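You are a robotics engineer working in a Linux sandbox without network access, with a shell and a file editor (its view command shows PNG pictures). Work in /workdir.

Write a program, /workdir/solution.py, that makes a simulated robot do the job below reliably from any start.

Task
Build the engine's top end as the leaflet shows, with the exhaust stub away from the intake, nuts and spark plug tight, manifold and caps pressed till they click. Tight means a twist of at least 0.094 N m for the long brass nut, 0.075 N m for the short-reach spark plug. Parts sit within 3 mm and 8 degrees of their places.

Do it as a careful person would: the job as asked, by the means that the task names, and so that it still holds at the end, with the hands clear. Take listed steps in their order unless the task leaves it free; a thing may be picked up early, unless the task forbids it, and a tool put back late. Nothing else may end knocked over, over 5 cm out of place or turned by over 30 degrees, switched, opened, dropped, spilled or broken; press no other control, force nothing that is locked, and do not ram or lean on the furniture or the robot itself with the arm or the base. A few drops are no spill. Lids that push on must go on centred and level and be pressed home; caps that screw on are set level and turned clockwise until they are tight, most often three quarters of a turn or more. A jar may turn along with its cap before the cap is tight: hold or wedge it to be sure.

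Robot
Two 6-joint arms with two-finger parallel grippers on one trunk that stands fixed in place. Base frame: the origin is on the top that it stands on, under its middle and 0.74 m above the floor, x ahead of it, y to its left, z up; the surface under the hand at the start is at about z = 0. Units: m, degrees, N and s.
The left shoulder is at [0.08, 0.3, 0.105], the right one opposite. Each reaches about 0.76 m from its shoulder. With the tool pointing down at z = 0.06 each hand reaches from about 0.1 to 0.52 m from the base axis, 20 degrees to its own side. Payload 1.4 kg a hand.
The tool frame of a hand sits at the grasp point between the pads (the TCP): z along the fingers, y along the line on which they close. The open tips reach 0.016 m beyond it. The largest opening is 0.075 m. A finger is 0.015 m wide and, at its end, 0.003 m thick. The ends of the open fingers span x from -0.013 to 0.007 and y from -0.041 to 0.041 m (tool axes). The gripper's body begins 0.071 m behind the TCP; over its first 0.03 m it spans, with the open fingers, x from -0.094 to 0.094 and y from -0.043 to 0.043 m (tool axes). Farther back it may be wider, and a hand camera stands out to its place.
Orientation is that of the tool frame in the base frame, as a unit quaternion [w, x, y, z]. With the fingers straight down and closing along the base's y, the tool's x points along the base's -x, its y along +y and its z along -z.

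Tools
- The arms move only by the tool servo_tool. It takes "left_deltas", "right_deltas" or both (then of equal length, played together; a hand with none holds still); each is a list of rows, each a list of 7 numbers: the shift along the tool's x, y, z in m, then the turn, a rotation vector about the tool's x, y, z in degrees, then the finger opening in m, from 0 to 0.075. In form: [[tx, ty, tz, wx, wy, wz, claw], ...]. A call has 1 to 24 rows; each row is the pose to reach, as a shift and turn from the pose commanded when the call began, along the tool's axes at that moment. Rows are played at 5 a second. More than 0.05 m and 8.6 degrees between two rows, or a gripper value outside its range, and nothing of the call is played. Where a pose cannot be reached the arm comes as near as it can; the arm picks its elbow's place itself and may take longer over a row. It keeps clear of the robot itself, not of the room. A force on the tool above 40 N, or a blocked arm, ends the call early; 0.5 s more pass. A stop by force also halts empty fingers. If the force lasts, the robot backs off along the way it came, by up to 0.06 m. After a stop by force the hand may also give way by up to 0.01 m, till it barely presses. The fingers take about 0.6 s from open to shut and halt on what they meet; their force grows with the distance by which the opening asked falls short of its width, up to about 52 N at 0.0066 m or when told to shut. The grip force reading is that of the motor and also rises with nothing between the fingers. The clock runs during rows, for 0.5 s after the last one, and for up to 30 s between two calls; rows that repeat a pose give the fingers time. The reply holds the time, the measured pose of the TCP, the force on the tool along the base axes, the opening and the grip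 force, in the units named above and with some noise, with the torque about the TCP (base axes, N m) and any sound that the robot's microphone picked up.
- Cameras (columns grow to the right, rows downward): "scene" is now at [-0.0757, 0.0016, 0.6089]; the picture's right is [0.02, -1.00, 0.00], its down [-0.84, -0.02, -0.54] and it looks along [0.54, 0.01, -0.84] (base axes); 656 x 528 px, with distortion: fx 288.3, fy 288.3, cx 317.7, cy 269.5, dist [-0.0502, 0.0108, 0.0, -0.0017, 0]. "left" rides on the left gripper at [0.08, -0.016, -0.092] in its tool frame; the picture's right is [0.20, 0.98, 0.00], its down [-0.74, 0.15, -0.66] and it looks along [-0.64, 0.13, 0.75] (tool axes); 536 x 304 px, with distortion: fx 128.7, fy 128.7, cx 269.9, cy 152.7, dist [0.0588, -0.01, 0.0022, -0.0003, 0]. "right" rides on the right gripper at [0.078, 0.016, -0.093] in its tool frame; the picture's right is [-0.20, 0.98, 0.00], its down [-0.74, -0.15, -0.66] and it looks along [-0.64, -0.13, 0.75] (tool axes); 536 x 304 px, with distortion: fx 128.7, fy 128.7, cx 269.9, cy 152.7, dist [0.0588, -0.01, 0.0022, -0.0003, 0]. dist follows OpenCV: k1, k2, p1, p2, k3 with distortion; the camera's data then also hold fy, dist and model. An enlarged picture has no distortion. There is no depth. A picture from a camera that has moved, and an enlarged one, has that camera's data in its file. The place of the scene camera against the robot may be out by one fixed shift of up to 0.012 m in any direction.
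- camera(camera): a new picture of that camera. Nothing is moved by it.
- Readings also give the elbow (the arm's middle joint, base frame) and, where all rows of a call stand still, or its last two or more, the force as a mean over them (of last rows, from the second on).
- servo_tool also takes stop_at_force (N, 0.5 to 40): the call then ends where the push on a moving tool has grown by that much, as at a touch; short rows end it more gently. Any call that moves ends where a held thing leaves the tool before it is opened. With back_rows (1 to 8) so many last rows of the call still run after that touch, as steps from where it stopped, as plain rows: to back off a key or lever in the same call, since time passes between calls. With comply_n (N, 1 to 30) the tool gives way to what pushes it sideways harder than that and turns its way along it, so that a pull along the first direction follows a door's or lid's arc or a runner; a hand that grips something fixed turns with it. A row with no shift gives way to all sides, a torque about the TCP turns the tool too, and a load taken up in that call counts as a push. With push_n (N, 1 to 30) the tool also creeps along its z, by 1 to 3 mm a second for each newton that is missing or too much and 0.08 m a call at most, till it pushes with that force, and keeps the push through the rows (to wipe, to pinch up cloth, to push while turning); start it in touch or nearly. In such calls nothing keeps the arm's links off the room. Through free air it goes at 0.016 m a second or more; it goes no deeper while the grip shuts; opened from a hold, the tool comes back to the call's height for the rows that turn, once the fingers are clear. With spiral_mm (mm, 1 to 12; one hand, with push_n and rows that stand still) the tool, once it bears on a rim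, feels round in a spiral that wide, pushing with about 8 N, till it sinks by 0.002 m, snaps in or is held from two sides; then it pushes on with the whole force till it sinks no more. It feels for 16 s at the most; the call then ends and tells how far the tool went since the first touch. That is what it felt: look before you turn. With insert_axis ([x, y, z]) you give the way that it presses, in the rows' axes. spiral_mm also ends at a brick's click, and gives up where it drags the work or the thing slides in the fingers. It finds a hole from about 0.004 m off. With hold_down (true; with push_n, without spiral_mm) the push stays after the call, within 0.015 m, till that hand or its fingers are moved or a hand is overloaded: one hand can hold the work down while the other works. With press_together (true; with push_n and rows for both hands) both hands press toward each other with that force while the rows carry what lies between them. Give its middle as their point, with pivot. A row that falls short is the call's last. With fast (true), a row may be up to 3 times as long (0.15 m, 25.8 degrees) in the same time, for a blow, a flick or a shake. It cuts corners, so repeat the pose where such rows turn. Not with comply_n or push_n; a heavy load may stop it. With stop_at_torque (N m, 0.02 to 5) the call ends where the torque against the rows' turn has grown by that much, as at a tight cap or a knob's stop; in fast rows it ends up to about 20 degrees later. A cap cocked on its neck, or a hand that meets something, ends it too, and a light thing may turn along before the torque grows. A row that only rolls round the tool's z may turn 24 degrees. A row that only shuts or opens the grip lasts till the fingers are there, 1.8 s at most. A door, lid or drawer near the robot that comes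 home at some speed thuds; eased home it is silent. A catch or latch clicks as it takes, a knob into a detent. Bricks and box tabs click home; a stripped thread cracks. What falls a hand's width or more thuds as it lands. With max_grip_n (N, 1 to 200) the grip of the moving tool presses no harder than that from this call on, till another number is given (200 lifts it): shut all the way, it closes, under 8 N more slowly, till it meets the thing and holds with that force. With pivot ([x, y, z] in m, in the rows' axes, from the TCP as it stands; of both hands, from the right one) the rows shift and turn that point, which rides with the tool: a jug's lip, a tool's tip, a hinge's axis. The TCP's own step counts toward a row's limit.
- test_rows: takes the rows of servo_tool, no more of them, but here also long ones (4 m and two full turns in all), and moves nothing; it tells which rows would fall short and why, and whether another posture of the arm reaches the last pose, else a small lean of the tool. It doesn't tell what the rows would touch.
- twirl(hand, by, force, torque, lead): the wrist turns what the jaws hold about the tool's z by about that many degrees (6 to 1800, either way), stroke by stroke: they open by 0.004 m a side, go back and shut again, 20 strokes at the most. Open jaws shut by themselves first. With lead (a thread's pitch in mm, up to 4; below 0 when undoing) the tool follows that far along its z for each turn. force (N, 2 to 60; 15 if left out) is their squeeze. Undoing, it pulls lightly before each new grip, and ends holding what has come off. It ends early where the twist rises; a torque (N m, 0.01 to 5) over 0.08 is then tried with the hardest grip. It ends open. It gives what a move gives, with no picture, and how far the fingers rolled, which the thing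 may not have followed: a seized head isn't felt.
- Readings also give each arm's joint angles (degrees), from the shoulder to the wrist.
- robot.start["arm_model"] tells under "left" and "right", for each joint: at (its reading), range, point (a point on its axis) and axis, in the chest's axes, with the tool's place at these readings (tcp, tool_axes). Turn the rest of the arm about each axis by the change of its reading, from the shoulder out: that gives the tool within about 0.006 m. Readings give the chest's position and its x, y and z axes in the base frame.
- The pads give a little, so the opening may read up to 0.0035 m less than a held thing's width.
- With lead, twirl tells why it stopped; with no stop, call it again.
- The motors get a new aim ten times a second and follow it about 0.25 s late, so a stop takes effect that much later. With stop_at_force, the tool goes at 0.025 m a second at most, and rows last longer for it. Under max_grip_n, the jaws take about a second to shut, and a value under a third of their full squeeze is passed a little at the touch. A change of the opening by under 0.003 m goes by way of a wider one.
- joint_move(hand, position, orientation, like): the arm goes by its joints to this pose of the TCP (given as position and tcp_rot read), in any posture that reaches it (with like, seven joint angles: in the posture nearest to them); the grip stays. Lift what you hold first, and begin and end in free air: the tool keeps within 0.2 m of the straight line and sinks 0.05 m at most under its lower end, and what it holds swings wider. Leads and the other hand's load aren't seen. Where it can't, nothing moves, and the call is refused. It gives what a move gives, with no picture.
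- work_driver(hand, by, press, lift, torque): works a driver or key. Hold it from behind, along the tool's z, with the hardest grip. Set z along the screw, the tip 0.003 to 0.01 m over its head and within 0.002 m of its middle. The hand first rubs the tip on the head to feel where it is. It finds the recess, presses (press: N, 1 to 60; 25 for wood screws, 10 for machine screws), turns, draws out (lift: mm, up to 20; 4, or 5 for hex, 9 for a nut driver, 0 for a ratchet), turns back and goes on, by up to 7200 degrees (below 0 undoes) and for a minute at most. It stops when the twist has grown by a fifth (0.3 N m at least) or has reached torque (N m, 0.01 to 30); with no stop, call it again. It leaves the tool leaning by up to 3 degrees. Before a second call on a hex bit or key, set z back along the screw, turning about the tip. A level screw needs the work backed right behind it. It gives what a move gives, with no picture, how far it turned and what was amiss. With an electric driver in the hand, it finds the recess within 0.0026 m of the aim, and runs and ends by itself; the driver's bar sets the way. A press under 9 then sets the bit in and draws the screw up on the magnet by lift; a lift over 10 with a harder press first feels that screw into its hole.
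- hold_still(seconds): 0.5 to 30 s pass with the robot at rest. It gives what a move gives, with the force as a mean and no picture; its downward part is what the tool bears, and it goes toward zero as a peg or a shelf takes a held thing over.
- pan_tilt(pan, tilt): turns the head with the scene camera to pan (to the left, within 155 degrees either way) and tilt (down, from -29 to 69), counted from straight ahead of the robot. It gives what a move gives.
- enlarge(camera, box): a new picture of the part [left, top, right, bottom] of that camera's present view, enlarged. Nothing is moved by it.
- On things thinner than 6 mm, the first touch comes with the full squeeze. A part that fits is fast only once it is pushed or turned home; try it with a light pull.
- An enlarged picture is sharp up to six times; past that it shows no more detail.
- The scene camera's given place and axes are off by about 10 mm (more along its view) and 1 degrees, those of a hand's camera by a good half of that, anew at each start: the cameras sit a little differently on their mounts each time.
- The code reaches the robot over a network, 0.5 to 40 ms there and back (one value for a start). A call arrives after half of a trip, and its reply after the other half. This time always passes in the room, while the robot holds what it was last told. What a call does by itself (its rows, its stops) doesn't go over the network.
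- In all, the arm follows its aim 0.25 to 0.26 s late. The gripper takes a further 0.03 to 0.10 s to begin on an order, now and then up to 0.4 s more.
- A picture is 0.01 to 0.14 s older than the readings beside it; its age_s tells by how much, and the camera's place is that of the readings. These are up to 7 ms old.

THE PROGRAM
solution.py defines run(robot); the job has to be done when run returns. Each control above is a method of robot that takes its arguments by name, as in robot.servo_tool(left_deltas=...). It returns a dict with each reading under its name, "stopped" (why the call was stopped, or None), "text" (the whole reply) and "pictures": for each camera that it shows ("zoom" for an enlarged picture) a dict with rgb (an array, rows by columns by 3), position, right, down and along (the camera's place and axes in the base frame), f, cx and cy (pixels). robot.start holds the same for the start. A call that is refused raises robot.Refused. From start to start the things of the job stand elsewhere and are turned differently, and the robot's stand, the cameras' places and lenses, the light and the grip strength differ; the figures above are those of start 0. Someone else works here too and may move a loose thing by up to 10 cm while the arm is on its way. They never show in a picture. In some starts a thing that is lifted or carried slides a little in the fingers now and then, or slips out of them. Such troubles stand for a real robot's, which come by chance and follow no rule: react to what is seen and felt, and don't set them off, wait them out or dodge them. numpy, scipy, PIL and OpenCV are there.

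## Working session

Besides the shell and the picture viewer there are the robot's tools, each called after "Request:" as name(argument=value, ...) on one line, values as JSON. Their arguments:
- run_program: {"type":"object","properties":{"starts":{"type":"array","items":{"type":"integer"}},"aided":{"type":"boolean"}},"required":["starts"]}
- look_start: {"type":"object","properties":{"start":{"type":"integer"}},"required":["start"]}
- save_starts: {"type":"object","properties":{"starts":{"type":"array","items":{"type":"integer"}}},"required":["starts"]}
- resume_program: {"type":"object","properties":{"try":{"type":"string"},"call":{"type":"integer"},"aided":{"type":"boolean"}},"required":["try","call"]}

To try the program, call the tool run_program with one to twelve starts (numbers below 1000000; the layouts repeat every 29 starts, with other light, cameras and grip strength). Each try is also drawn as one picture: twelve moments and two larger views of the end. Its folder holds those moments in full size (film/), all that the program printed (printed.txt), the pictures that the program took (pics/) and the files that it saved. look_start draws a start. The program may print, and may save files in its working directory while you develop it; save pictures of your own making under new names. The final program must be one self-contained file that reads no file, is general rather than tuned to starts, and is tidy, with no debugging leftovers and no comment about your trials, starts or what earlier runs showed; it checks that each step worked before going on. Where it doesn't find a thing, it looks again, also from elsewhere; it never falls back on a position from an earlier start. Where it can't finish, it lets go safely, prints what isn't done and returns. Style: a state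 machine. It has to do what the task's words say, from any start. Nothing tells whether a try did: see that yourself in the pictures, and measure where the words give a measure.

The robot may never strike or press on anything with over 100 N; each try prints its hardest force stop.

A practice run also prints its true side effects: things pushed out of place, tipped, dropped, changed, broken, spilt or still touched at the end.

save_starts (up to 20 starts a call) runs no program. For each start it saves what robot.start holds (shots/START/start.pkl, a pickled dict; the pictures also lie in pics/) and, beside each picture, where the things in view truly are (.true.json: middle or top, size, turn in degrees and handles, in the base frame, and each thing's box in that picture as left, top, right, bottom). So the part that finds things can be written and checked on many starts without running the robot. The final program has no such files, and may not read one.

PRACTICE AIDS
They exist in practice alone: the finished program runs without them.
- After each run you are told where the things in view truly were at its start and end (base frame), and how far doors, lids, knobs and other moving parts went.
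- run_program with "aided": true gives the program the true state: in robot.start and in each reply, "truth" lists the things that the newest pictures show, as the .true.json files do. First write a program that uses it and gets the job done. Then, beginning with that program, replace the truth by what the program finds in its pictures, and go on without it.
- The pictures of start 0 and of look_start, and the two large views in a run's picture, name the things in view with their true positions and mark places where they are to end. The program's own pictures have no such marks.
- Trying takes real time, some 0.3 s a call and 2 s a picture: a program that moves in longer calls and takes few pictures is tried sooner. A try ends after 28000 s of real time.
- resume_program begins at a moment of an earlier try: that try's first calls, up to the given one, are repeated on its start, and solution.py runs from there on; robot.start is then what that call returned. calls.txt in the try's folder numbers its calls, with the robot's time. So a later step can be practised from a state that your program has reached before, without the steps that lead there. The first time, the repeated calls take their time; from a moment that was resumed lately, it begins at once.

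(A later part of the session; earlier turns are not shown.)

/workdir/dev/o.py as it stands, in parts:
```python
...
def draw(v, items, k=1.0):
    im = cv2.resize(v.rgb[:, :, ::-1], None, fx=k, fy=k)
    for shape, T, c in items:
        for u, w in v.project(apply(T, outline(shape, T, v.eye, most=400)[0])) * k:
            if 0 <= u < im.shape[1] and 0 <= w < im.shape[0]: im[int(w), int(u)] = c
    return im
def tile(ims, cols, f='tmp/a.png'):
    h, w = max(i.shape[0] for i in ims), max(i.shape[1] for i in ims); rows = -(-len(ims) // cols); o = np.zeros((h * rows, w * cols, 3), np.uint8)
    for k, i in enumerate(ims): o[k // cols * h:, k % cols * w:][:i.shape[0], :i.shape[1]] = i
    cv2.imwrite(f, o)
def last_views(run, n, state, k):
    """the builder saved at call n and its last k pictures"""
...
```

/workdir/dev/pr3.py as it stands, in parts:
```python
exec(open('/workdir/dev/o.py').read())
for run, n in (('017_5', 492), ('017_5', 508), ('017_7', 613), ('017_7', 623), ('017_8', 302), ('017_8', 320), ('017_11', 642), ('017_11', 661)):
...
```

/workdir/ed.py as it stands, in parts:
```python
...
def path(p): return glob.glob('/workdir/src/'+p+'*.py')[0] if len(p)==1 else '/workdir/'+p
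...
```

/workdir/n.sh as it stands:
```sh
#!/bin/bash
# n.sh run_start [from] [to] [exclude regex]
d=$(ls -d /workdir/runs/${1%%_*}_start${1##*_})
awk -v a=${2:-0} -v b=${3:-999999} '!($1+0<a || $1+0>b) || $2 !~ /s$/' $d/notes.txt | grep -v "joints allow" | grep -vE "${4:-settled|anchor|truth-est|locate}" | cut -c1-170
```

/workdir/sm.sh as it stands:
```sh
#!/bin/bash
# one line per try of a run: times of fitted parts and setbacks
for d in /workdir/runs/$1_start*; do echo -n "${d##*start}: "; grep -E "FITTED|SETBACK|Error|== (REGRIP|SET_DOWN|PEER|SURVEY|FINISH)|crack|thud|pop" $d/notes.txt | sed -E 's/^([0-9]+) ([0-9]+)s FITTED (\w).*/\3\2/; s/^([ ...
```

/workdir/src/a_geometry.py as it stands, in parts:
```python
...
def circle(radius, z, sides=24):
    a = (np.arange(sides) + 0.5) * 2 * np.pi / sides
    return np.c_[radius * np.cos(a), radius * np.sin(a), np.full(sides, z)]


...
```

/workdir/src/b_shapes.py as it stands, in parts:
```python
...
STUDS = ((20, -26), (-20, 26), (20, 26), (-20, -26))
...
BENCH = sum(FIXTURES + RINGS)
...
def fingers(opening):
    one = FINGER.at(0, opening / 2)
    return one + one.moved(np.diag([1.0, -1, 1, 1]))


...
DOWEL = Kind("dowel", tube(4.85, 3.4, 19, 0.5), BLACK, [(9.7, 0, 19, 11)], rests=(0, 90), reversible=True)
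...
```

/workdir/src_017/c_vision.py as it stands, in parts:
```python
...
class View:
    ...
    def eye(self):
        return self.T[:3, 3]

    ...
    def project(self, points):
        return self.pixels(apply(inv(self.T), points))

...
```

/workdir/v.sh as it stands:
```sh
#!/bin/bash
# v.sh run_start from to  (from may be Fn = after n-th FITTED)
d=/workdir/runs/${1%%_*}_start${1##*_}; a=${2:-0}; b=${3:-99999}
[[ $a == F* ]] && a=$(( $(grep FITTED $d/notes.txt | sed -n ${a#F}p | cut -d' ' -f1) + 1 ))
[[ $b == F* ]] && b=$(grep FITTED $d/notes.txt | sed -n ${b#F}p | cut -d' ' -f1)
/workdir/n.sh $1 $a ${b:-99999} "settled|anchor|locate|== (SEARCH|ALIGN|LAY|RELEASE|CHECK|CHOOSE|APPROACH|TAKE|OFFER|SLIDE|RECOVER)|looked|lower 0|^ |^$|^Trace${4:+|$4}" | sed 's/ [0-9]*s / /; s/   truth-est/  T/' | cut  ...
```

Request:
run_program(starts=[2,8,15,5,7,6,14,0], aided=true)

```text
start 2: the program ran to its end; ended at 357 s after 296 calls; force stops 0; side effects: te dowel0 is still touched; picture: runs/019_start2/film.png
truly, at the start (base frame, m): hollow dowel middle [0.363, 0.007, 0.01], turned 9.0 degrees; hollow dowel middle [0.408, 0.037, 0.01], turned -56.0 degrees; green base gasket middle [0.219, 0.285, 0.018], turned -96.0 degrees; finned cylinder middle [0.406, 0.289, 0.028], turned 43.0 degrees; copper head gasket middle [0.235, 0.387, 0.018], turned -94.0 degrees; cylinder head middle [0.397, 0.118, 0.012], turned 7.0 degrees; thick head washer middle [0.295, 0.407, 0.019], turned -90.0 degrees; thick head washer middle [0.295, 0.359, 0.019], turned -90.0 degrees; thick head washer middle [0.295, 0.311, 0.019], turned -90.0 degrees; thick head washer middle [0.283, 0.264, 0.014], turned -88.0 degrees; reed valve middle [0.098, 0.099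, 0.018], turned 89.0 degrees; long brass nut middle [0.23, -0.194, 0.018], turned -145.0 degrees; long brass nut middle [0.118, -0.197, 0.009], turned -84.0 degrees; long brass nut middle [0.31, -0.146, 0.018], turned 55.0 degrees; long brass nut middle [0.185, -0.036, 0.009], turned 138.0 degrees; short-reach spark plug middle [0.206, -0.103, 0.043], turned 54.0 degrees
truly, at the end (base frame, m): hollow dowel middle [0.279, 0.077, 0.191], turned -10.0 degrees; hollow dowel middle [0.408, 0.037, 0.01], turned -56.0 degrees; green base gasket middle [0.219, 0.285, 0.018], turned -96.0 degrees; finned cylinder middle [0.406, 0.289, 0.028], turned 43.0 degrees; copper head gasket middle [0.235, 0.387, 0.018], turned -94.0 degrees; cylinder head middle [0.397, 0.118, 0.012], turned 7.0 degrees; thick head washer middle [0.295, 0.407, 0.019], turned -90.0 degrees; thick head washer middle [0.295, 0.359, 0.019], turned -90.0 degrees; thick head washer middle [0.295, 0.311, 0.019], turned -90.0 degrees; thick head washer middle [0.283, 0.264, 0.014], turned -88.0 degrees; reed valve middle [0.098, 0.099, 0.018], turned 89.0 degrees; long brass nut middle [0.23, -0.194, 0.018], turned -145.0 degrees; long brass nut middle [0.118, -0.197, 0.009], turned -84.0 degrees; long brass nut middle [0.31, -0.146, 0.018], turned 55.0 degrees; long brass nut middle [0.185, -0.036, 0.009], turned 138.0 degrees; short-reach spark plug middle [0.206, -0.103, 0.043], turned 54.0 degrees
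E)
    ~~~~~~^^^^^^^^^^^^
  File "solution.py", line 2267, in work
    state = getattr(self, state.value)()
  File "solution.py", line 2647, in trial
    raise TimeoutError('done')
TimeoutError: done

start 8: the program ran to its end; ended at 315 s after 257 calls; force stops 0; side effects: te dowel1 is still touched; picture: runs/019_start8/film.png
truly, at the start (base frame, m): hollow dowel middle [0.498, -0.169, 0.01], turned 168.0 degrees; hollow dowel middle [0.294, -0.332, 0.019], turned -117.0 degrees; green base gasket middle [0.257, 0.137, 0.018], turned -92.0 degrees; finned cylinder middle [0.44, 0.123, 0.028], turned 163.0 degrees; copper head gasket middle [0.258, 0.24, 0.018], turned -90.0 degrees; cylinder head middle [0.09, 0.13, 0.012], turned -120.0 degrees; thick head washer middle [0.331, 0.268, 0.011], turned -86.0 degrees; thick head washer middle [0.33, 0.198, 0.011], turned -84.0 degrees; thick head washer middle [0.311, 0.15, 0.011], turned -87.0 degrees; thick head washer middle [0.345, 0.113, 0.019], turned -90.0 degrees; reed valve middle [0.268, -0.486, 0.018], turned -77.0 degrees; long brass nut middle [0.408, -0.064, 0.009], turned 30.0 degrees; long brass nut middle [0.629, -0.369, 0.009], turned 75.0 degrees; long brass nut middle [0.449, -0.307, 0.009], turned 19.0 degrees; long brass nut middle [0.22, -0.16, 0.009], turned 141.0 degrees; short-reach spark plug middle [0.488, -0.341, 0.034], turned -173.0 degrees
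truly, at the end (base frame, m): hollow dowel middle [0.498, -0.169, 0.01], turned 168.0 degrees; hollow dowel middle [0.332, -0.071, 0.192], turned -143.0 degrees; green base gasket middle [0.257, 0.137, 0.018], turned -92.0 degrees; finned cylinder middle [0.44, 0.123, 0.028], turned 163.0 degrees; copper head gasket middle [0.258, 0.24, 0.018], turned -90.0 degrees; cylinder head middle [0.09, 0.13, 0.012], turned -120.0 degrees; thick head washer middle [0.331, 0.268, 0.011], turned -86.0 degrees; thick head washer middle [0.33, 0.198, 0.011], turned -84.0 degrees; thick head washer middle [0.311, 0.15, 0.011], turned -87.0 degrees; thick head washer middle [0.345, 0.113, 0.019], turned -90.0 degrees; long brass nut middle [0.408, -0.064, 0.009], turned 30.0 degrees; long brass nut middle [0.629, -0.369, 0.009], turned 75.0 degrees; long brass nut middle [0.449, -0.307, 0.009], turned 19.0 degrees; long brass nut middle [0.22, -0.16, 0.009], turned 141.0 degrees; short-reach spark plug middle [0.488, -0.341, 0.034], turned -173.0 degrees; orange suppressor cap middle [0.426, -0.134, 0.022], turned -144.0 degrees
E)
    ~~~~~~^^^^^^^^^^^^
  File "solution.py", line 2267, in work
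    state = getattr(self, state.value)()
  File "solution.py", line 2647, in trial
    raise TimeoutError('done')
TimeoutError: done

start 15: the program ran to its end; ended at 335 s after 256 calls; force stops 0; side effects: te dowel1 is still touched; picture: runs/019_start15/film.png
truly, at the start (base frame, m): hollow dowel middle [0.419, -0.326, 0.01], turned -39.0 degrees; hollow dowel middle [0.318, -0.208, 0.01], turned -155.0 degrees; green base gasket middle [0.28, 0.133, 0.018], turned -89.0 degrees; finned cylinder middle [0.171, -0.038, 0.028], turned 53.0 degrees; copper head gasket middle [0.277, 0.229, 0.018], turned -88.0 degrees; cylinder head middle [0.417, 0.083, 0.012], turned -79.0 degrees; thick head washer middle [0.345, 0.257, 0.019], turned -90.0 degrees; thick head washer middle [0.345, 0.209, 0.019], turned -90.0 degrees; thick head washer middle [0.333, 0.171, 0.011], turned -88.0 degrees; thick head washer middle [0.345, 0.113, 0.019], turned -90.0 degrees; long brass nut middle [0.488, -0.214, 0.009], turned 44.0 degrees; long brass nut middle [0.437, -0.012, 0.009], turned 148.0 degrees; long brass nut middle [0.387, -0.181, 0.009], turned 49.0 degrees; long brass nut middle [0.104, -0.119, 0.009], turned -63.0 degrees; short-reach spark plug middle [0.439, -0.112, 0.034], turned 25.0 degrees; orange suppressor cap middle [0.249, -0.093, 0.03], turned 90.0 degrees
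truly, at the end (base frame, m): hollow dowel middle [0.419, -0.326, 0.01], turned -39.0 degrees; hollow dowel middle [0.291, -0.019, 0.191], turned 23.0 degrees; green base gasket middle [0.28, 0.133, 0.018], turned -89.0 degrees; finned cylinder middle [0.171, -0.038, 0.028], turned 53.0 degrees; copper head gasket middle [0.277, 0.229, 0.018], turned -88.0 degrees; cylinder head middle [0.417, 0.083, 0.012], turned -79.0 degrees; thick head washer middle [0.345, 0.257, 0.019], turned -90.0 degrees; thick head washer middle [0.345, 0.209, 0.019], turned -90.0 degrees; thick head washer middle [0.333, 0.171, 0.011], turned -88.0 degrees; thick head washer middle [0.345, 0.113, 0.019], turned -90.0 degrees; reed valve middle [0.517, -0.41, 0.018], turned 158.0 degrees; long brass nut middle [0.488, -0.214, 0.009], turned 44.0 degrees; long brass nut middle [0.437, -0.012, 0.009], turned 148.0 degrees; long brass nut middle [0.387, -0.181, 0.009], turned 49.0 degrees; long brass nut middle [0.104, -0.119, 0.009], turned -63.0 degrees; short-reach spark plug middle [0.439, -0.112, 0.034], turned 25.0 degrees
E)
    ~~~~~~^^^^^^^^^^^^
  File "solution.py", line 2267, in work
    state = getattr(self, state.value)()
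  File "solution.py", line 2647, in trial
    raise TimeoutError('done')
TimeoutError: done

start 5: the program ran to its end; ended at 116 s after 69 calls; force stops 0; side effects: te washer3 is still touched; picture: runs/019_start5/film.png
truly, at the start (base frame, m): hollow dowel middle [0.064, -0.069, 0.01], turned 32.0 degrees; hollow dowel middle [0.41, 0.155, 0.01], turned 163.0 degrees; green base gasket middle [0.257, 0.28, 0.018], turned -90.0 degrees; finned cylinder middle [0.429, 0.274, 0.028], turned -180.0 degrees; copper head gasket middle [0.258, 0.39, 0.018], turned -90.0 degrees; cylinder head middle [0.419, 0.474, 0.012], turned -84.0 degrees; thick head washer middle [0.333, 0.415, 0.011], turned -88.0 degrees; thick head washer middle [0.31, 0.352, 0.011], turned -89.0 degrees; thick head washer middle [0.329, 0.294, 0.011], turned -94.0 degrees; thick head washer middle [0.331, 0.25, 0.011], turned -90.0 degrees; reed valve middle [0.482, 0.004, 0.018], turned -22.0 degrees; long brass nut middle [0.426, 0.077, 0.009], turned 52.0 degrees; long brass nut middle [0.229, -0.366, 0.009], turned 86.0 degrees; long brass nut middle [0.199, 0.04, 0.009], turned 40.0 degrees; long brass nut middle [0.092, -0.141, 0.009], turned -131.0 degrees; short-reach spark plug middle [0.257, -0.125, 0.043], turned 58.0 degrees
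truly, at the end (base frame, m): hollow dowel middle [0.064, -0.069, 0.01], turned 32.0 degrees; hollow dowel middle [0.41, 0.155, 0.01], turned 163.0 degrees; green base gasket middle [0.257, 0.28, 0.018], turned -90.0 degrees; finned cylinder middle [0.429, 0.274, 0.028], turned -180.0 degrees; copper head gasket middle [0.258, 0.39, 0.018], turned -90.0 degrees; cylinder head middle [0.419, 0.474, 0.012], turned -84.0 degrees; thick head washer middle [0.333, 0.415, 0.011], turned -88.0 degrees; thick head washer middle [0.31, 0.352, 0.011], turned -89.0 degrees; thick head washer middle [0.329, 0.294, 0.011], turned -94.0 degrees; thick head washer middle [0.329, 0.082, 0.192], turned -119.0 degrees; reed valve middle [0.482, 0.004, 0.018], turned -22.0 degrees; long brass nut middle [0.426, 0.077, 0.009], turned 52.0 degrees; long brass nut middle [0.229, -0.366, 0.009], turned 86.0 degrees; long brass nut middle [0.199, 0.04, 0.009], turned 40.0 degrees; long brass nut middle [0.092, -0.141, 0.009], turned -131.0 degrees; short-reach spark plug middle [0.257, -0.125, 0.043], turned 58.0 degrees

start 7: the program ran to its end; ended at 162 s after 96 calls; force stops 0; side effects: te washer2 is still touched; picture: runs/019_start7/film.png
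truly, at the start (base frame, m): hollow dowel middle [0.182, -0.038, 0.01], turned -90.0 degrees; hollow dowel middle [0.148, 0.126, 0.01], turned -169.0 degrees; green base gasket middle [0.26, 0.286, 0.018], turned -87.0 degrees; finned cylinder middle [0.452, 0.245, 0.028], turned -137.0 degrees; copper head gasket middle [0.258, 0.39, 0.018], turned -90.0 degrees; cylinder head middle [0.444, 0.362, 0.012], turned 118.0 degrees; thick head washer middle [0.315, 0.412, 0.011], turned -89.0 degrees; thick head washer middle [0.333, 0.365, 0.011], turned -89.0 degrees; thick head washer middle [0.33, 0.294, 0.011], turned -93.0 degrees; thick head washer middle [0.345, 0.263, 0.019], turned -90.0 degrees; reed valve middle [0.222, -0.352, 0.018], turned -112.0 degrees; long brass nut middle [0.364, -0.338, 0.009], turned -116.0 degrees; long brass nut middle [0.294, -0.233, 0.018], turned 129.0 degrees; long brass nut middle [0.416, -0.064, 0.009], turned 77.0 degrees; long brass nut middle [0.094, -0.172, 0.009], turned -115.0 degrees; short-reach spark plug middle [0.162, 0.001, 0.034], turned -134.0 degrees
truly, at the end (base frame, m): hollow dowel middle [0.182, -0.038, 0.01], turned -90.0 degrees; hollow dowel middle [0.148, 0.126, 0.01], turned -169.0 degrees; green base gasket middle [0.26, 0.286, 0.018], turned -87.0 degrees; finned cylinder middle [0.452, 0.245, 0.028], turned -137.0 degrees; copper head gasket middle [0.258, 0.39, 0.018], turned -90.0 degrees; cylinder head middle [0.444, 0.362, 0.012], turned 118.0 degrees; thick head washer middle [0.315, 0.412, 0.011], turned -89.0 degrees; thick head washer middle [0.333, 0.365, 0.011], turned -89.0 degrees; thick head washer middle [0.327, 0.08, 0.188], turned -154.0 degrees; thick head washer middle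 [0.345, 0.263, 0.019], turned -90.0 degrees; reed valve middle [0.222, -0.352, 0.018], turned -112.0 degrees; long brass nut middle [0.364, -0.338, 0.009], turned -116.0 degrees; long brass nut middle [0.294, -0.233, 0.018], turned 129.0 degrees; long brass nut middle [0.416, -0.064, 0.009], turned 77.0 degrees; long brass nut middle [0.094, -0.172, 0.009], turned -115.0 degrees; short-reach spark plug middle [0.162, 0.001, 0.034], turned -134.0 degrees

start 6: the program ran to its end; ended at 163 s after 145 calls; force stops 0; side effects: none; picture: runs/019_start6/film.png
truly, at the start (base frame, m): hollow dowel middle [0.342, -0.332, 0.019], turned -151.0 degrees; hollow dowel middle [0.321, -0.36, 0.019], turned -40.0 degrees; green base gasket middle [0.287, 0.134, 0.018], turned -89.0 degrees; finned cylinder middle [0.461, -0.183, 0.028], turned 94.0 degrees; copper head gasket middle [0.258, 0.24, 0.018], turned -90.0 degrees; cylinder head middle [0.536, 0.256, 0.012], turned 29.0 degrees; thick head washer middle [0.345, 0.257, 0.019], turned -90.0 degrees; thick head washer middle [0.328, 0.223, 0.011], turned -89.0 degrees; thick head washer middle [0.345, 0.145, 0.019], turned -91.0 degrees; thick head washer middle [0.345, 0.115, 0.019], turned -89.0 degrees; reed valve middle [0.514, -0.316, 0.018], turned 86.0 degrees; long brass nut middle [0.135, -0.07, 0.009], turned 160.0 degrees; long brass nut middle [0.196, -0.12, 0.009], turned 23.0 degrees; long brass nut middle [0.193, -0.028, 0.009], turned 2.0 degrees; short-reach spark plug middle [0.435, -0.329, 0.034], turned -160.0 degrees; orange suppressor cap middle [0.35, -0.206, 0.022], turned 175.0 degrees
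truly, at the end (base frame, m): hollow dowel middle [0.342, -0.332, 0.019], turned -151.0 degrees; hollow dowel middle [0.321, -0.36, 0.019], turned -40.0 degrees; green base gasket middle [0.287, 0.134, 0.018], turned -89.0 degrees; finned cylinder middle [0.461, -0.183, 0.028], turned 94.0 degrees; copper head gasket middle [0.258, 0.24, 0.018], turned -90.0 degrees; cylinder head middle [0.536, 0.256, 0.012], turned 29.0 degrees; thick head washer middle [0.345, 0.257, 0.019], turned -90.0 degrees; thick head washer middle [0.328, 0.223, 0.011], turned -89.0 degrees; thick head washer middle [0.345, 0.145, 0.019], turned -91.0 degrees; thick head washer middle [0.345, 0.115, 0.019], turned -89.0 degrees; long brass nut middle [0.135, -0.07, 0.009], turned 160.0 degrees; long brass nut middle [0.196, -0.12, 0.009], turned 23.0 degrees; long brass nut middle [0.168, -0.413, 0.009], turned -37.0 degrees; long brass nut middle [0.193, -0.028, 0.009], turned 2.0 degrees; short-reach spark plug middle [0.435, -0.329, 0.034], turned -160.0 degrees; orange suppressor cap middle [0.35, -0.206, 0.022], turned 175.0 degrees

start 14: the program ran to its end; ended at 159 s after 139 calls; force stops 0; side effects: none; picture: runs/019_start14/film.png
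truly, at the start (base frame, m): hollow dowel middle [0.377, -0.241, 0.01], turned 23.0 degrees; hollow dowel middle [0.055, -0.084, 0.01], turned 160.0 degrees; green base gasket middle [0.233, 0.23, 0.018], turned -91.0 degrees; finned cylinder middle [0.407, 0.186, 0.028], turned 70.0 degrees; copper head gasket middle [0.227, 0.338, 0.018], turned -93.0 degrees; cylinder head middle [0.506, 0.369, 0.012], turned 139.0 degrees; thick head washer middle [0.296, 0.351, 0.019], turned -89.0 degrees; thick head washer middle [0.295, 0.309, 0.019], turned -90.0 degrees; thick head washer middle [0.295, 0.261, 0.019], turned -90.0 degrees; thick head washer middle [0.295, 0.213, 0.019], turned -90.0 degrees; reed valve middle [0.412, -0.112, 0.018], turned -79.0 degrees; long brass nut middle [0.465, -0.367, 0.009], turned -17.0 degrees; long brass nut middle [0.329, -0.097, 0.009], turned 30.0 degrees; long brass nut middle [0.264, -0.244, 0.018], turned 127.0 degrees; long brass nut middle [0.121, 0.0, 0.009], turned 13.0 degrees; short-reach spark plug middle [0.399, 0.019, 0.034], turned -79.0 degrees
truly, at the end (base frame, m): hollow dowel middle [0.377, -0.241, 0.01], turned 23.0 degrees; hollow dowel middle [0.055, -0.084, 0.01], turned 160.0 degrees; green base gasket middle [0.233, 0.23, 0.018], turned -91.0 degrees; finned cylinder middle [0.407, 0.186, 0.028], turned 70.0 degrees; copper head gasket middle [0.227, 0.338, 0.018], turned -93.0 degrees; cylinder head middle [0.506, 0.369, 0.012], turned 139.0 degrees; thick head washer middle [0.296, 0.351, 0.019], turned -89.0 degrees; thick head washer middle [0.295, 0.309, 0.019], turned -90.0 degrees; thick head washer middle [0.295, 0.261, 0.019], turned -90.0 degrees; thick head washer middle [0.295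, 0.213, 0.019], turned -90.0 degrees; long brass nut middle [0.465, -0.367, 0.009], turned -17.0 degrees; long brass nut middle [0.329, -0.097, 0.009], turned 30.0 degrees; long brass nut middle [0.264, -0.244, 0.018], turned 127.0 degrees; long brass nut middle [0.121, 0.0, 0.009], turned 13.0 degrees; short-reach spark plug middle [0.399, 0.019, 0.034], turned -79.0 degrees; orange suppressor cap middle [0.14, -0.074, 0.022], turned -47.0 degrees

start 0: the program ran to its end; ended at 69 s after 61 calls; force stops 0; side effects: none; picture: runs/019_start0/film.png
truly, at the start (base frame, m): hollow dowel middle [0.487, -0.166, 0.01], turned 64.0 degrees; hollow dowel middle [0.28, -0.385, 0.019], turned -111.0 degrees; green base gasket middle [0.269, 0.19, 0.018], turned -86.0 degrees; finned cylinder middle [0.425, 0.123, 0.028], turned 174.0 degrees; copper head gasket middle [0.258, 0.29, 0.018], turned -90.0 degrees; cylinder head middle [0.393, 0.413, 0.012], turned -84.0 degrees; thick head washer middle [0.333, 0.321, 0.014], turned -89.0 degrees; thick head washer middle [0.344, 0.258, 0.019], turned -90.0 degrees; thick head washer middle [0.345, 0.211, 0.019], turned -90.0 degrees; thick head washer middle [0.329, 0.158, 0.011], turned -91.0 degrees; reed valve middle [0.305, -0.263, 0.027], turned 134.0 degrees; long brass nut middle [0.428, -0.113, 0.009], turned -100.0 degrees; long brass nut middle [0.352, -0.438, 0.009], turned -122.0 degrees; long brass nut middle [0.521, -0.385, 0.009], turned -32.0 degrees; long brass nut middle [0.357, -0.056, 0.017], turned 15.0 degrees; short-reach spark plug middle [0.446, -0.077, 0.034], turned 176.0 degrees
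truly, at the end (base frame, m): hollow dowel middle [0.487, -0.166, 0.01], turned 64.0 degrees; hollow dowel middle [0.28, -0.385, 0.019], turned -111.0 degrees; green base gasket middle [0.269, 0.19, 0.018], turned -86.0 degrees; finned cylinder middle [0.425, 0.123, 0.028], turned 174.0 degrees; copper head gasket middle [0.258, 0.29, 0.018], turned -90.0 degrees; cylinder head middle [0.393, 0.413, 0.012], turned -84.0 degrees; thick head washer middle [0.333, 0.321, 0.014], turned -89.0 degrees; thick head washer middle [0.344, 0.258, 0.019], turned -90.0 degrees; thick head washer middle [0.345, 0.211, 0.019], turned -90.0 degrees; thick head washer middle [0.329, 0.158, 0.011], turned -91.0 degrees; reed valve middle [0.308, -0.33, 0.02], turned 40.0 degrees; long brass nut middle [0.428, -0.113, 0.009], turned -100.0 degrees; long brass nut middle [0.352, -0.438, 0.009], turned -122.0 degrees; long brass nut middle [0.521, -0.385, 0.009], turned -32.0 degrees; short-reach spark plug middle [0.446, -0.077, 0.034], turned 176.0 degrees; orange suppressor cap middle [0.246, -0.224, 0.031], turned -111.0 degrees
Not done (the part is nowhere to be seen): reed valve, manifold, red cap
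```

```bash
cd /workdir; ./sm.sh 019; for s in 2 8 15; do echo "== $s"; grep -E " (plan|MAP|TRY|pecks|tug) " runs/019_start$s/notes.txt | cut -d' ' -f3- | cut -c1-60 | tr '\n' '|'; echo; done; for s in 5 7; do ./v.sh 019_$s 40 999 "found"; done
```

```text
0: [48 part isn't where it was seen] <48 SURVEY> <61 FINISH> wall 172 cpu 31
14: r93 m121 r152 <137 FINISH> wall 279 cpu 38
15:     raise TimeoutError('done') TimeoutError: done wall 468 cpu 32
2:     raise TimeoutError('done') TimeoutError: done wall 535 cpu 46
5: wall 234 cpu 59
6: r83 m125 r157 <143 FINISH> wall 277 cpu 37
7: [65 fingers missed the part] wall 294 cpu 84
8:     raise TimeoutError('done') TimeoutError: done wall 449 cpu 24
== 2
plan 2.97 right -40 spare 14 shallow 0 slide 0 lift -7.9 bit|plan 2.94 right 30 spare 14 shallow 0 slide 0 lift -7.5 bite|plan 2.99 right 30 spare 14 shallow 0 slide 0 lift -7.7 bite|tug 4.76 8.95|MAP [-1.68 -0.89] -0.88 [-2.13 -1.23]|MAP [-1.50 -0.61] 4.26 [-0.32 0.61]|MAP [-2.12 2.31] -0.84 [-2.04 2.78]|MAP [-0.26 -1.42] 0.18 [0.89 -1.10]|MAP [0.05 0.05] 0.28 [0.28 0.45]|MAP [-0.63 2.14] -0.51 [0.24 3.39]|MAP [2.97 -1.55] -0.57 [2.93 -1.59]|MAP [1.47 -0.53] 5.38 [1.07 0.10]|MAP [0.68 2.19] -0.91 [0.85 3.20]|TRY A 0 -0.53 3.44 [1.88 -1.17]|TRY B 0 4.97 4.97 [1.60 -0.16]|TRY C 0 6.64 6.64 [1.94 0.27]|TRY D 0 7.76 7.76 [1.81 -0.16]|TRY A 72 -0.67 0.17 [1.94 5.56]|TRY B 72 -0.38 14.59 [1.98 -1.02]|TRY C 72 -1.04 13.14 [1.04 -0.70]|pecks 11|TRY D 72 -0.90 6.77 [2.53 -1.50]|TRY A 144 -0.80 5.25 [-5.61 -0.75]|TRY B 144 -0.46 0.10 [0.56 3.45]|TRY C 144 -0.85 11.92 [-3.22 -6.01]|pecks 15|TRY D 144 -0.44 12.08 [-0.52 0.08]|TRY A 216 -0.84 -0.67 [-4.03 0.30]|TRY B 216 -0.38 12.87 [1.93 -1.53]|TRY C 216 -0.90 13.95 [-1.12 -8.33]|pecks 14|TRY D 216 -0.67 5.81 [2.40 -1.47]|TRY A 288 1.80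 1.95 [2.70 -1.63]|TRY B 288 6.84 6.84 [1.78 -1.08]|TRY C 288 3.06 3.06 [1.50 -0.99]|pecks 8|TRY D 288 -0.37 4.28 [2.84 -2.33]|
== 8
plan 1.22 right 20 spare 14 shallow 0 slide 0 lift -7.8 bite|plan 1.19 right 20 spare 14 shallow 0 slide 0 lift -7.9 bite|tug 4.56 8.55|MAP [-0.97 -1.39] 4.23 [-1.53 -1.11]|MAP [-1.72 -0.18] 1.88 [-1.98 0.17]|MAP [-2.33 2.08] -0.89 [-2.07 2.14]|MAP [-0.03 -1.21] 6.41 [-0.85 -1.34]|tug -6.41 4.15|MAP [-0.06 0.35] 5.66 [-1.24 0.13]|tug -5.66 4.91|MAP [-0.15 2.19] -0.98 [-0.26 2.55]|MAP [1.77 -2.25] -0.89 [2.08 -2.14]|MAP [1.28 1.21] -1.21 [1.59 0.92]|MAP [0.78 1.96] -1.18 [0.67 2.10]|TRY A 0 -0.92 2.27 [5.86 -0.08]|TRY B 0 -1.17 -0.34 [1.49 0.71]|TRY C 0 -0.71 -0.43 [3.03 1.55]|pecks 6|TRY D 0 -1.15 3.18 [6.63 -3.57]|TRY A 72 0.83 0.13 [-5.73 4.50]|TRY B 72 -1.13 8.89 [7.74 -1.34]|TRY C 72 -1.32 11.50 [-1.92 -0.90]|pecks 16|TRY D 72 -1.64 -1.89 [1.64 1.58]|TRY A 144 -1.20 2.88 [-0.31 -1.13]|TRY B 144 -0.71 11.96 [-2.26 -0.98]|TRY C 144 2.20 10.31 [-2.20 -0.68]|pecks 1|TRY D 144 -0.87 3.82 [-1.52 -1.09]|TRY A 216 -1.39 3.55 [-1.49 -1.07]|TRY B 216 7.58 7.58 [-1.80 -0.94]|TRY C 216 6.91 6.91 [-1.39 -1.30]|TRY D 216 6.44 6.44 [-1.24 -1.00]|TRY A 288 -0.90 -0.76 [1.29 -2.25]|TRY B 288 -0.70 -0.19 [2.44 -1.70]|TRY C 288 -1.11 10.41 [1.58 -9.58]|pecks 8|TRY D 288 -1.09 3.58 [-1.05 -2.89]|
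== 15
plan 1.22 right 20 spare 14 shallow 0 slide 0 lift -7.8 bite|plan 1.22 right 20 spare 14 shallow 0 slide 0 lift -7.7 bite|tug 4.22 9.62|MAP [-2.14 -2.01] 6.88 [-1.46 -1.50]|MAP [-1.68 0.82] 1.06 [-1.95 0.46]|MAP [-1.66 1.27] 1.35 [-0.76 3.26]|MAP [0.64 -1.04] 1.32 [-0.03 -2.68]|MAP [0.44 -0.53] 1.26 [0.75 0.69]|MAP [0.65 1.82] 1.32 [1.02 2.21]|MAP [1.78 -2.44] 0.66 [1.69 -2.66]|MAP [0.56 -0.47] 1.10 [1.19 1.31]|MAP [1.54 2.07] 1.32 [2.19 2.92]|TRY A 0 0.99 1.91 [5.26 -0.66]|TRY B 0 1.21 1.83 [2.77 1.97]|TRY C 0 1.01 15.48 [-1.59 -2.25]|pecks 10|TRY D 0 0.41 4.99 [-3.07 -0.93]|TRY A 72 1.36 6.81 [2.86 4.36]|TRY B 72 1.13 10.80 [-3.17 5.93]|TRY C 72 0.92 12.59 [-0.63 -2.15]|pecks 4|TRY D 72 1.08 5.19 [-2.73 5.05]|TRY A 144 0.72 1.90 [-3.44 2.84]|TRY B 144 1.09 8.83 [-1.72 -2.03]|TRY C 144 1.04 15.84 [-9.19 -2.57]|pecks 16|TRY D 144 1.17 1.59 [-2.25 -1.91]|TRY A 216 1.96 3.36 [-0.69 -2.90]|TRY B 216 6.65 6.65 [-1.36 -1.38]|TRY C 216 7.43 7.43 [-1.57 -2.10]|TRY D 216 5.13 5.13 [-1.22 -1.65]|TRY A 288 1.39 2.06 [0.23 -2.46]|TRY B 288 2.34 16.91 [-0.91 -2.80]|TRY C 288 1.74 14.00 [-1.24 -2.76]|pecks 8|TRY D 288 0.82 7.67 [-2.04 -2.46]|
43 tested left [-12.6 -0.23 36.0 38.8 1.55 3.92] every row is in reach
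44 tested left [-11.9 -0.22 36.0 39.0 4.09 -10.3] every row is in reach
44 plan 3.73 left -10 spare 14 shallow 0 slide 2 lift 2.0 bite 1.2 tips 3.2 True [20.7 145.8 10.5] None
46 refind washer 0.54 [0.40 -0.19 0.13] z 9.12 tilt 0.09 unrest 0.13
46   T [-0.09 -0.88 0.59] z [9.00 12.0] tilt 0 yaw -90.00
46 == DRAG washer
51 dragged [-15.5 -2.81 0.45 0.16 -0.44 0.07] [-15.7 -3.12 0.00]
53 tested left [-13.7 -2.51 38.2 38.5 1.72 2.36] every row is in reach
53 plan 1.34 left -10 spare 14 shallow 0 slide 0 lift 1.9 bite 2.2 tips 8.1 True [5.54 142.8 10.6] None
55 refind washer 0.55 [2.28 1.07 0.12] z 9.22 tilt 0.19 unrest 0.24
55   T [-0.07 0.00 0.51] z [9.00 12.0] tilt 0 yaw -90.00
56 tested left [-13.1 -2.19 37.9 38.3 2.25 -0.54] every row is in reach
56 plan 1.30 left -10 spare 14 shallow 0 slide 0 lift 1.8 bite 2.3 tips 7.1 True [7.81 143.9 10.7] None
60 closed 12.90 [0.12 -0.48 0.29 -0.33 0.17 -0.06]
62 placing 0.20 -30.00 2 (0, 0)
69 inspect 0.45 [0.48 0.20 0.64] [0.14 0.42 0.89 -0.23 -0.66 0.01]
69   T [-2.28 0.88 -0.77] z [191.0 194.0] tilt 0 yaw -119.00
69 placing 0.48 -30.00 2 (0, 0)
43 tested left [-1.77 -0.97 39.4 35.8 2.45 -1.51] every row is in reach
44 tested left [13.4 0.69 37.6 36.4 -3.69 16.1] every row is in reach
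44 plan 5.12 left -20 spare 14 shallow 0 slide 1 lift 2.0 bite 1.1 tips 1.9 True [20.3 189.5 10.5] None
46 refind washer 0.60 [0.37 -0.19 0.14] z 9.13 tilt 0.14 unrest 0.14
46   T [-1.14 -0.42 0.46] z [9.00 12.0] tilt 0 yaw -93.00
46 == DRAG washer
52 dragged [-6.61 -9.61 0.15 0.20 -1.86 -0.27] [-13.3 -8.89 0.00]
54 tested left [13.1 0.69 37.7 36.4 -3.57 15.8] every row is in reach
55 tested left [-3.85 2.66 35.1 41.3 2.75 -3.85] every row is in reach
56 tested left [-4.17 -1.79 40.2 35.7 3.30 -4.03] every row is in reach
56 plan 2.05 left -20 spare 14 shallow 0 slide 0 lift 1.9 bite 1.6 tips 5.5 True [14.1 179.7 10.6] None
58 refind washer 0.54 [0.29 2.25 0.03] z 9.15 tilt 0.19 unrest 0.17
58   T [-0.87 0.00 0.45] z [9.00 12.0] tilt 0 yaw -93.00
59 tested left [-3.18 2.58 35.3 41.1 2.08 -1.48] every row is in reach
60 tested left [-3.35 -1.88 40.4 35.5 2.39 -1.58] every row is in reach
60 plan 2.04 left -20 spare 14 shallow 0 slide 0 lift 1.8 bite 1.6 tips 5.8 True [14.3 182.0 10.7] None
65 closed 0.00 [-0.96 0.71 2.61 -0.01 0.12 0.28]
65 SETBACK the fingers missed the part
67 tested left [13.2 0.60 37.8 36.3 -3.65 15.9] every row is in reach
68 tested left [-2.49 -2.28 40.7 36.0 -3.03 13.5] every row is in reach
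68 plan 4.28 left -20 spare 14 shallow 0 slide 1 lift 1.8 bite 1.2 tips 4.1 True [14.3 182.0 10.7] None
70 refind washer 0.61 [8.47 2.85 -0.10] z 9.06 tilt 0.10 unrest 0.07
70   T [-0.36 -0.83 0.55] z [9.00 12.0] tilt 0 yaw -138.00
70 == DRAG washer
75 dragged [-11.3 -4.17 0.45 -0.06 -1.38 -0.33] [-15.7 -3.12 0.00]
77 tested left [13.0 0.53 37.8 36.3 -3.62 15.9] every row is in reach
78 tested left [-4.89 -2.05 40.3 36.9 8.17 -18.0] every row is in reach
79 tested left [-3.23 -2.37 40.7 36.0 -2.44 11.9] every row is in reach
79 plan 3.62 left -20 spare 14 shallow 0 slide 0 lift 1.9 bite 1.6 tips 4.6 True [11.6 180.7 10.6] None
81 refind washer 0.53 [2.16 0.89 0.06] z 9.10 tilt 0.16 unrest 0.12
81   T [-1.34 -0.51 0.50] z [9.00 12.0] tilt 0 yaw -139.00
82 tested left [-4.47 -2.21 40.6 36.7 7.83 -17.3] every row is in reach
83 tested left [-2.52 -2.49 40.9 35.9 -2.90 12.9] every row is in reach
83 plan 4.14 left -20 spare 14 shallow 0 slide 1 lift 1.9 bite 1.2 tips 4.7 True [13.7 181.6 10.6] None
87 closed 13.00 [-0.78 0.09 0.98 0.04 0.04 0.34]
89 placing 0.34 -30.00 2 (0, 0)
96 inspect 0.57 [0.50 0.33 0.61] [2.80 0.02 -1.99 0.50 -0.36 -0.20]
96   T [-0.47 -0.25 -0.26] z [187.0 190.0] tilt 1 yaw -154.00
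96 placing 0.33 -30.00 2 (0, 0)
```

```bash
cd /workdir && cat > dev/t.py <<'E'
exec(open('/workdir/dev/o.py').read())
ims = []
for run in ('019_15', '019_8'):
    n = int(os.path.basename(glob.glob('marks/%s/*ALIGN.pkl' % run.replace('_', '_start'))[0])[:4])
    b, vs = last_views(run, n, 'ALIGN', 3); T = b.arm.tool @ b.arm.grip
    print(run, b.fitter.offset, b.arm.q)
    for v in vs:
        im = draw(v, [(BENCH, np.eye(4), (0, 255, 0)), (DOWEL.shape, T, (0, 0, 255)), (fingers(b.arm.opening), b.arm.tool, (255, 255, 0))], 3) 
        for x, y in STUDS:
            for u, w in v.project(np.r_[circle(2, 178, 24), circle(3, 176, 24), circle(3, 160, 24)] + (x, y, 0)) * 3 + 1:
                if 0 <= u < im.shape[1] and 0 <= w < im.shape[0]: im[int(w), int(u)] = (255, 0, 255)
        u, w = (v.project(T[:3, 3]) * 3).astype(int); u, w = max(u, 170), max(w, 150); ims.append(im[w - 150:w + 150, u - 170:u + 170])
tile(ims, 3)
E
python3 dev/t.py; grep -E "inspect|truth-est" runs/019_start15/notes.txt | tail -2
```

```text
019_15 [  0.5   1.7 102.8  -0.8   1.7  -0. ] [  67.7    7.7   -7.8   78.8  -18.4 -112.8]
019_8 [ -2.2   0.8 107.6  -0.6  -1.1   0.1] [ 23.8   9.4  -8.8  83.   21.2 102.2]
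59 80s inspect 0.47 [0.00 0.28 0.52] [0.02 -0.09 0.20 -0.30 -0.99 -0.12]
59 80s    truth-est [-0.35 0.38 0.44] z [182.0 201.0] tilt 1 yaw 25.00
```

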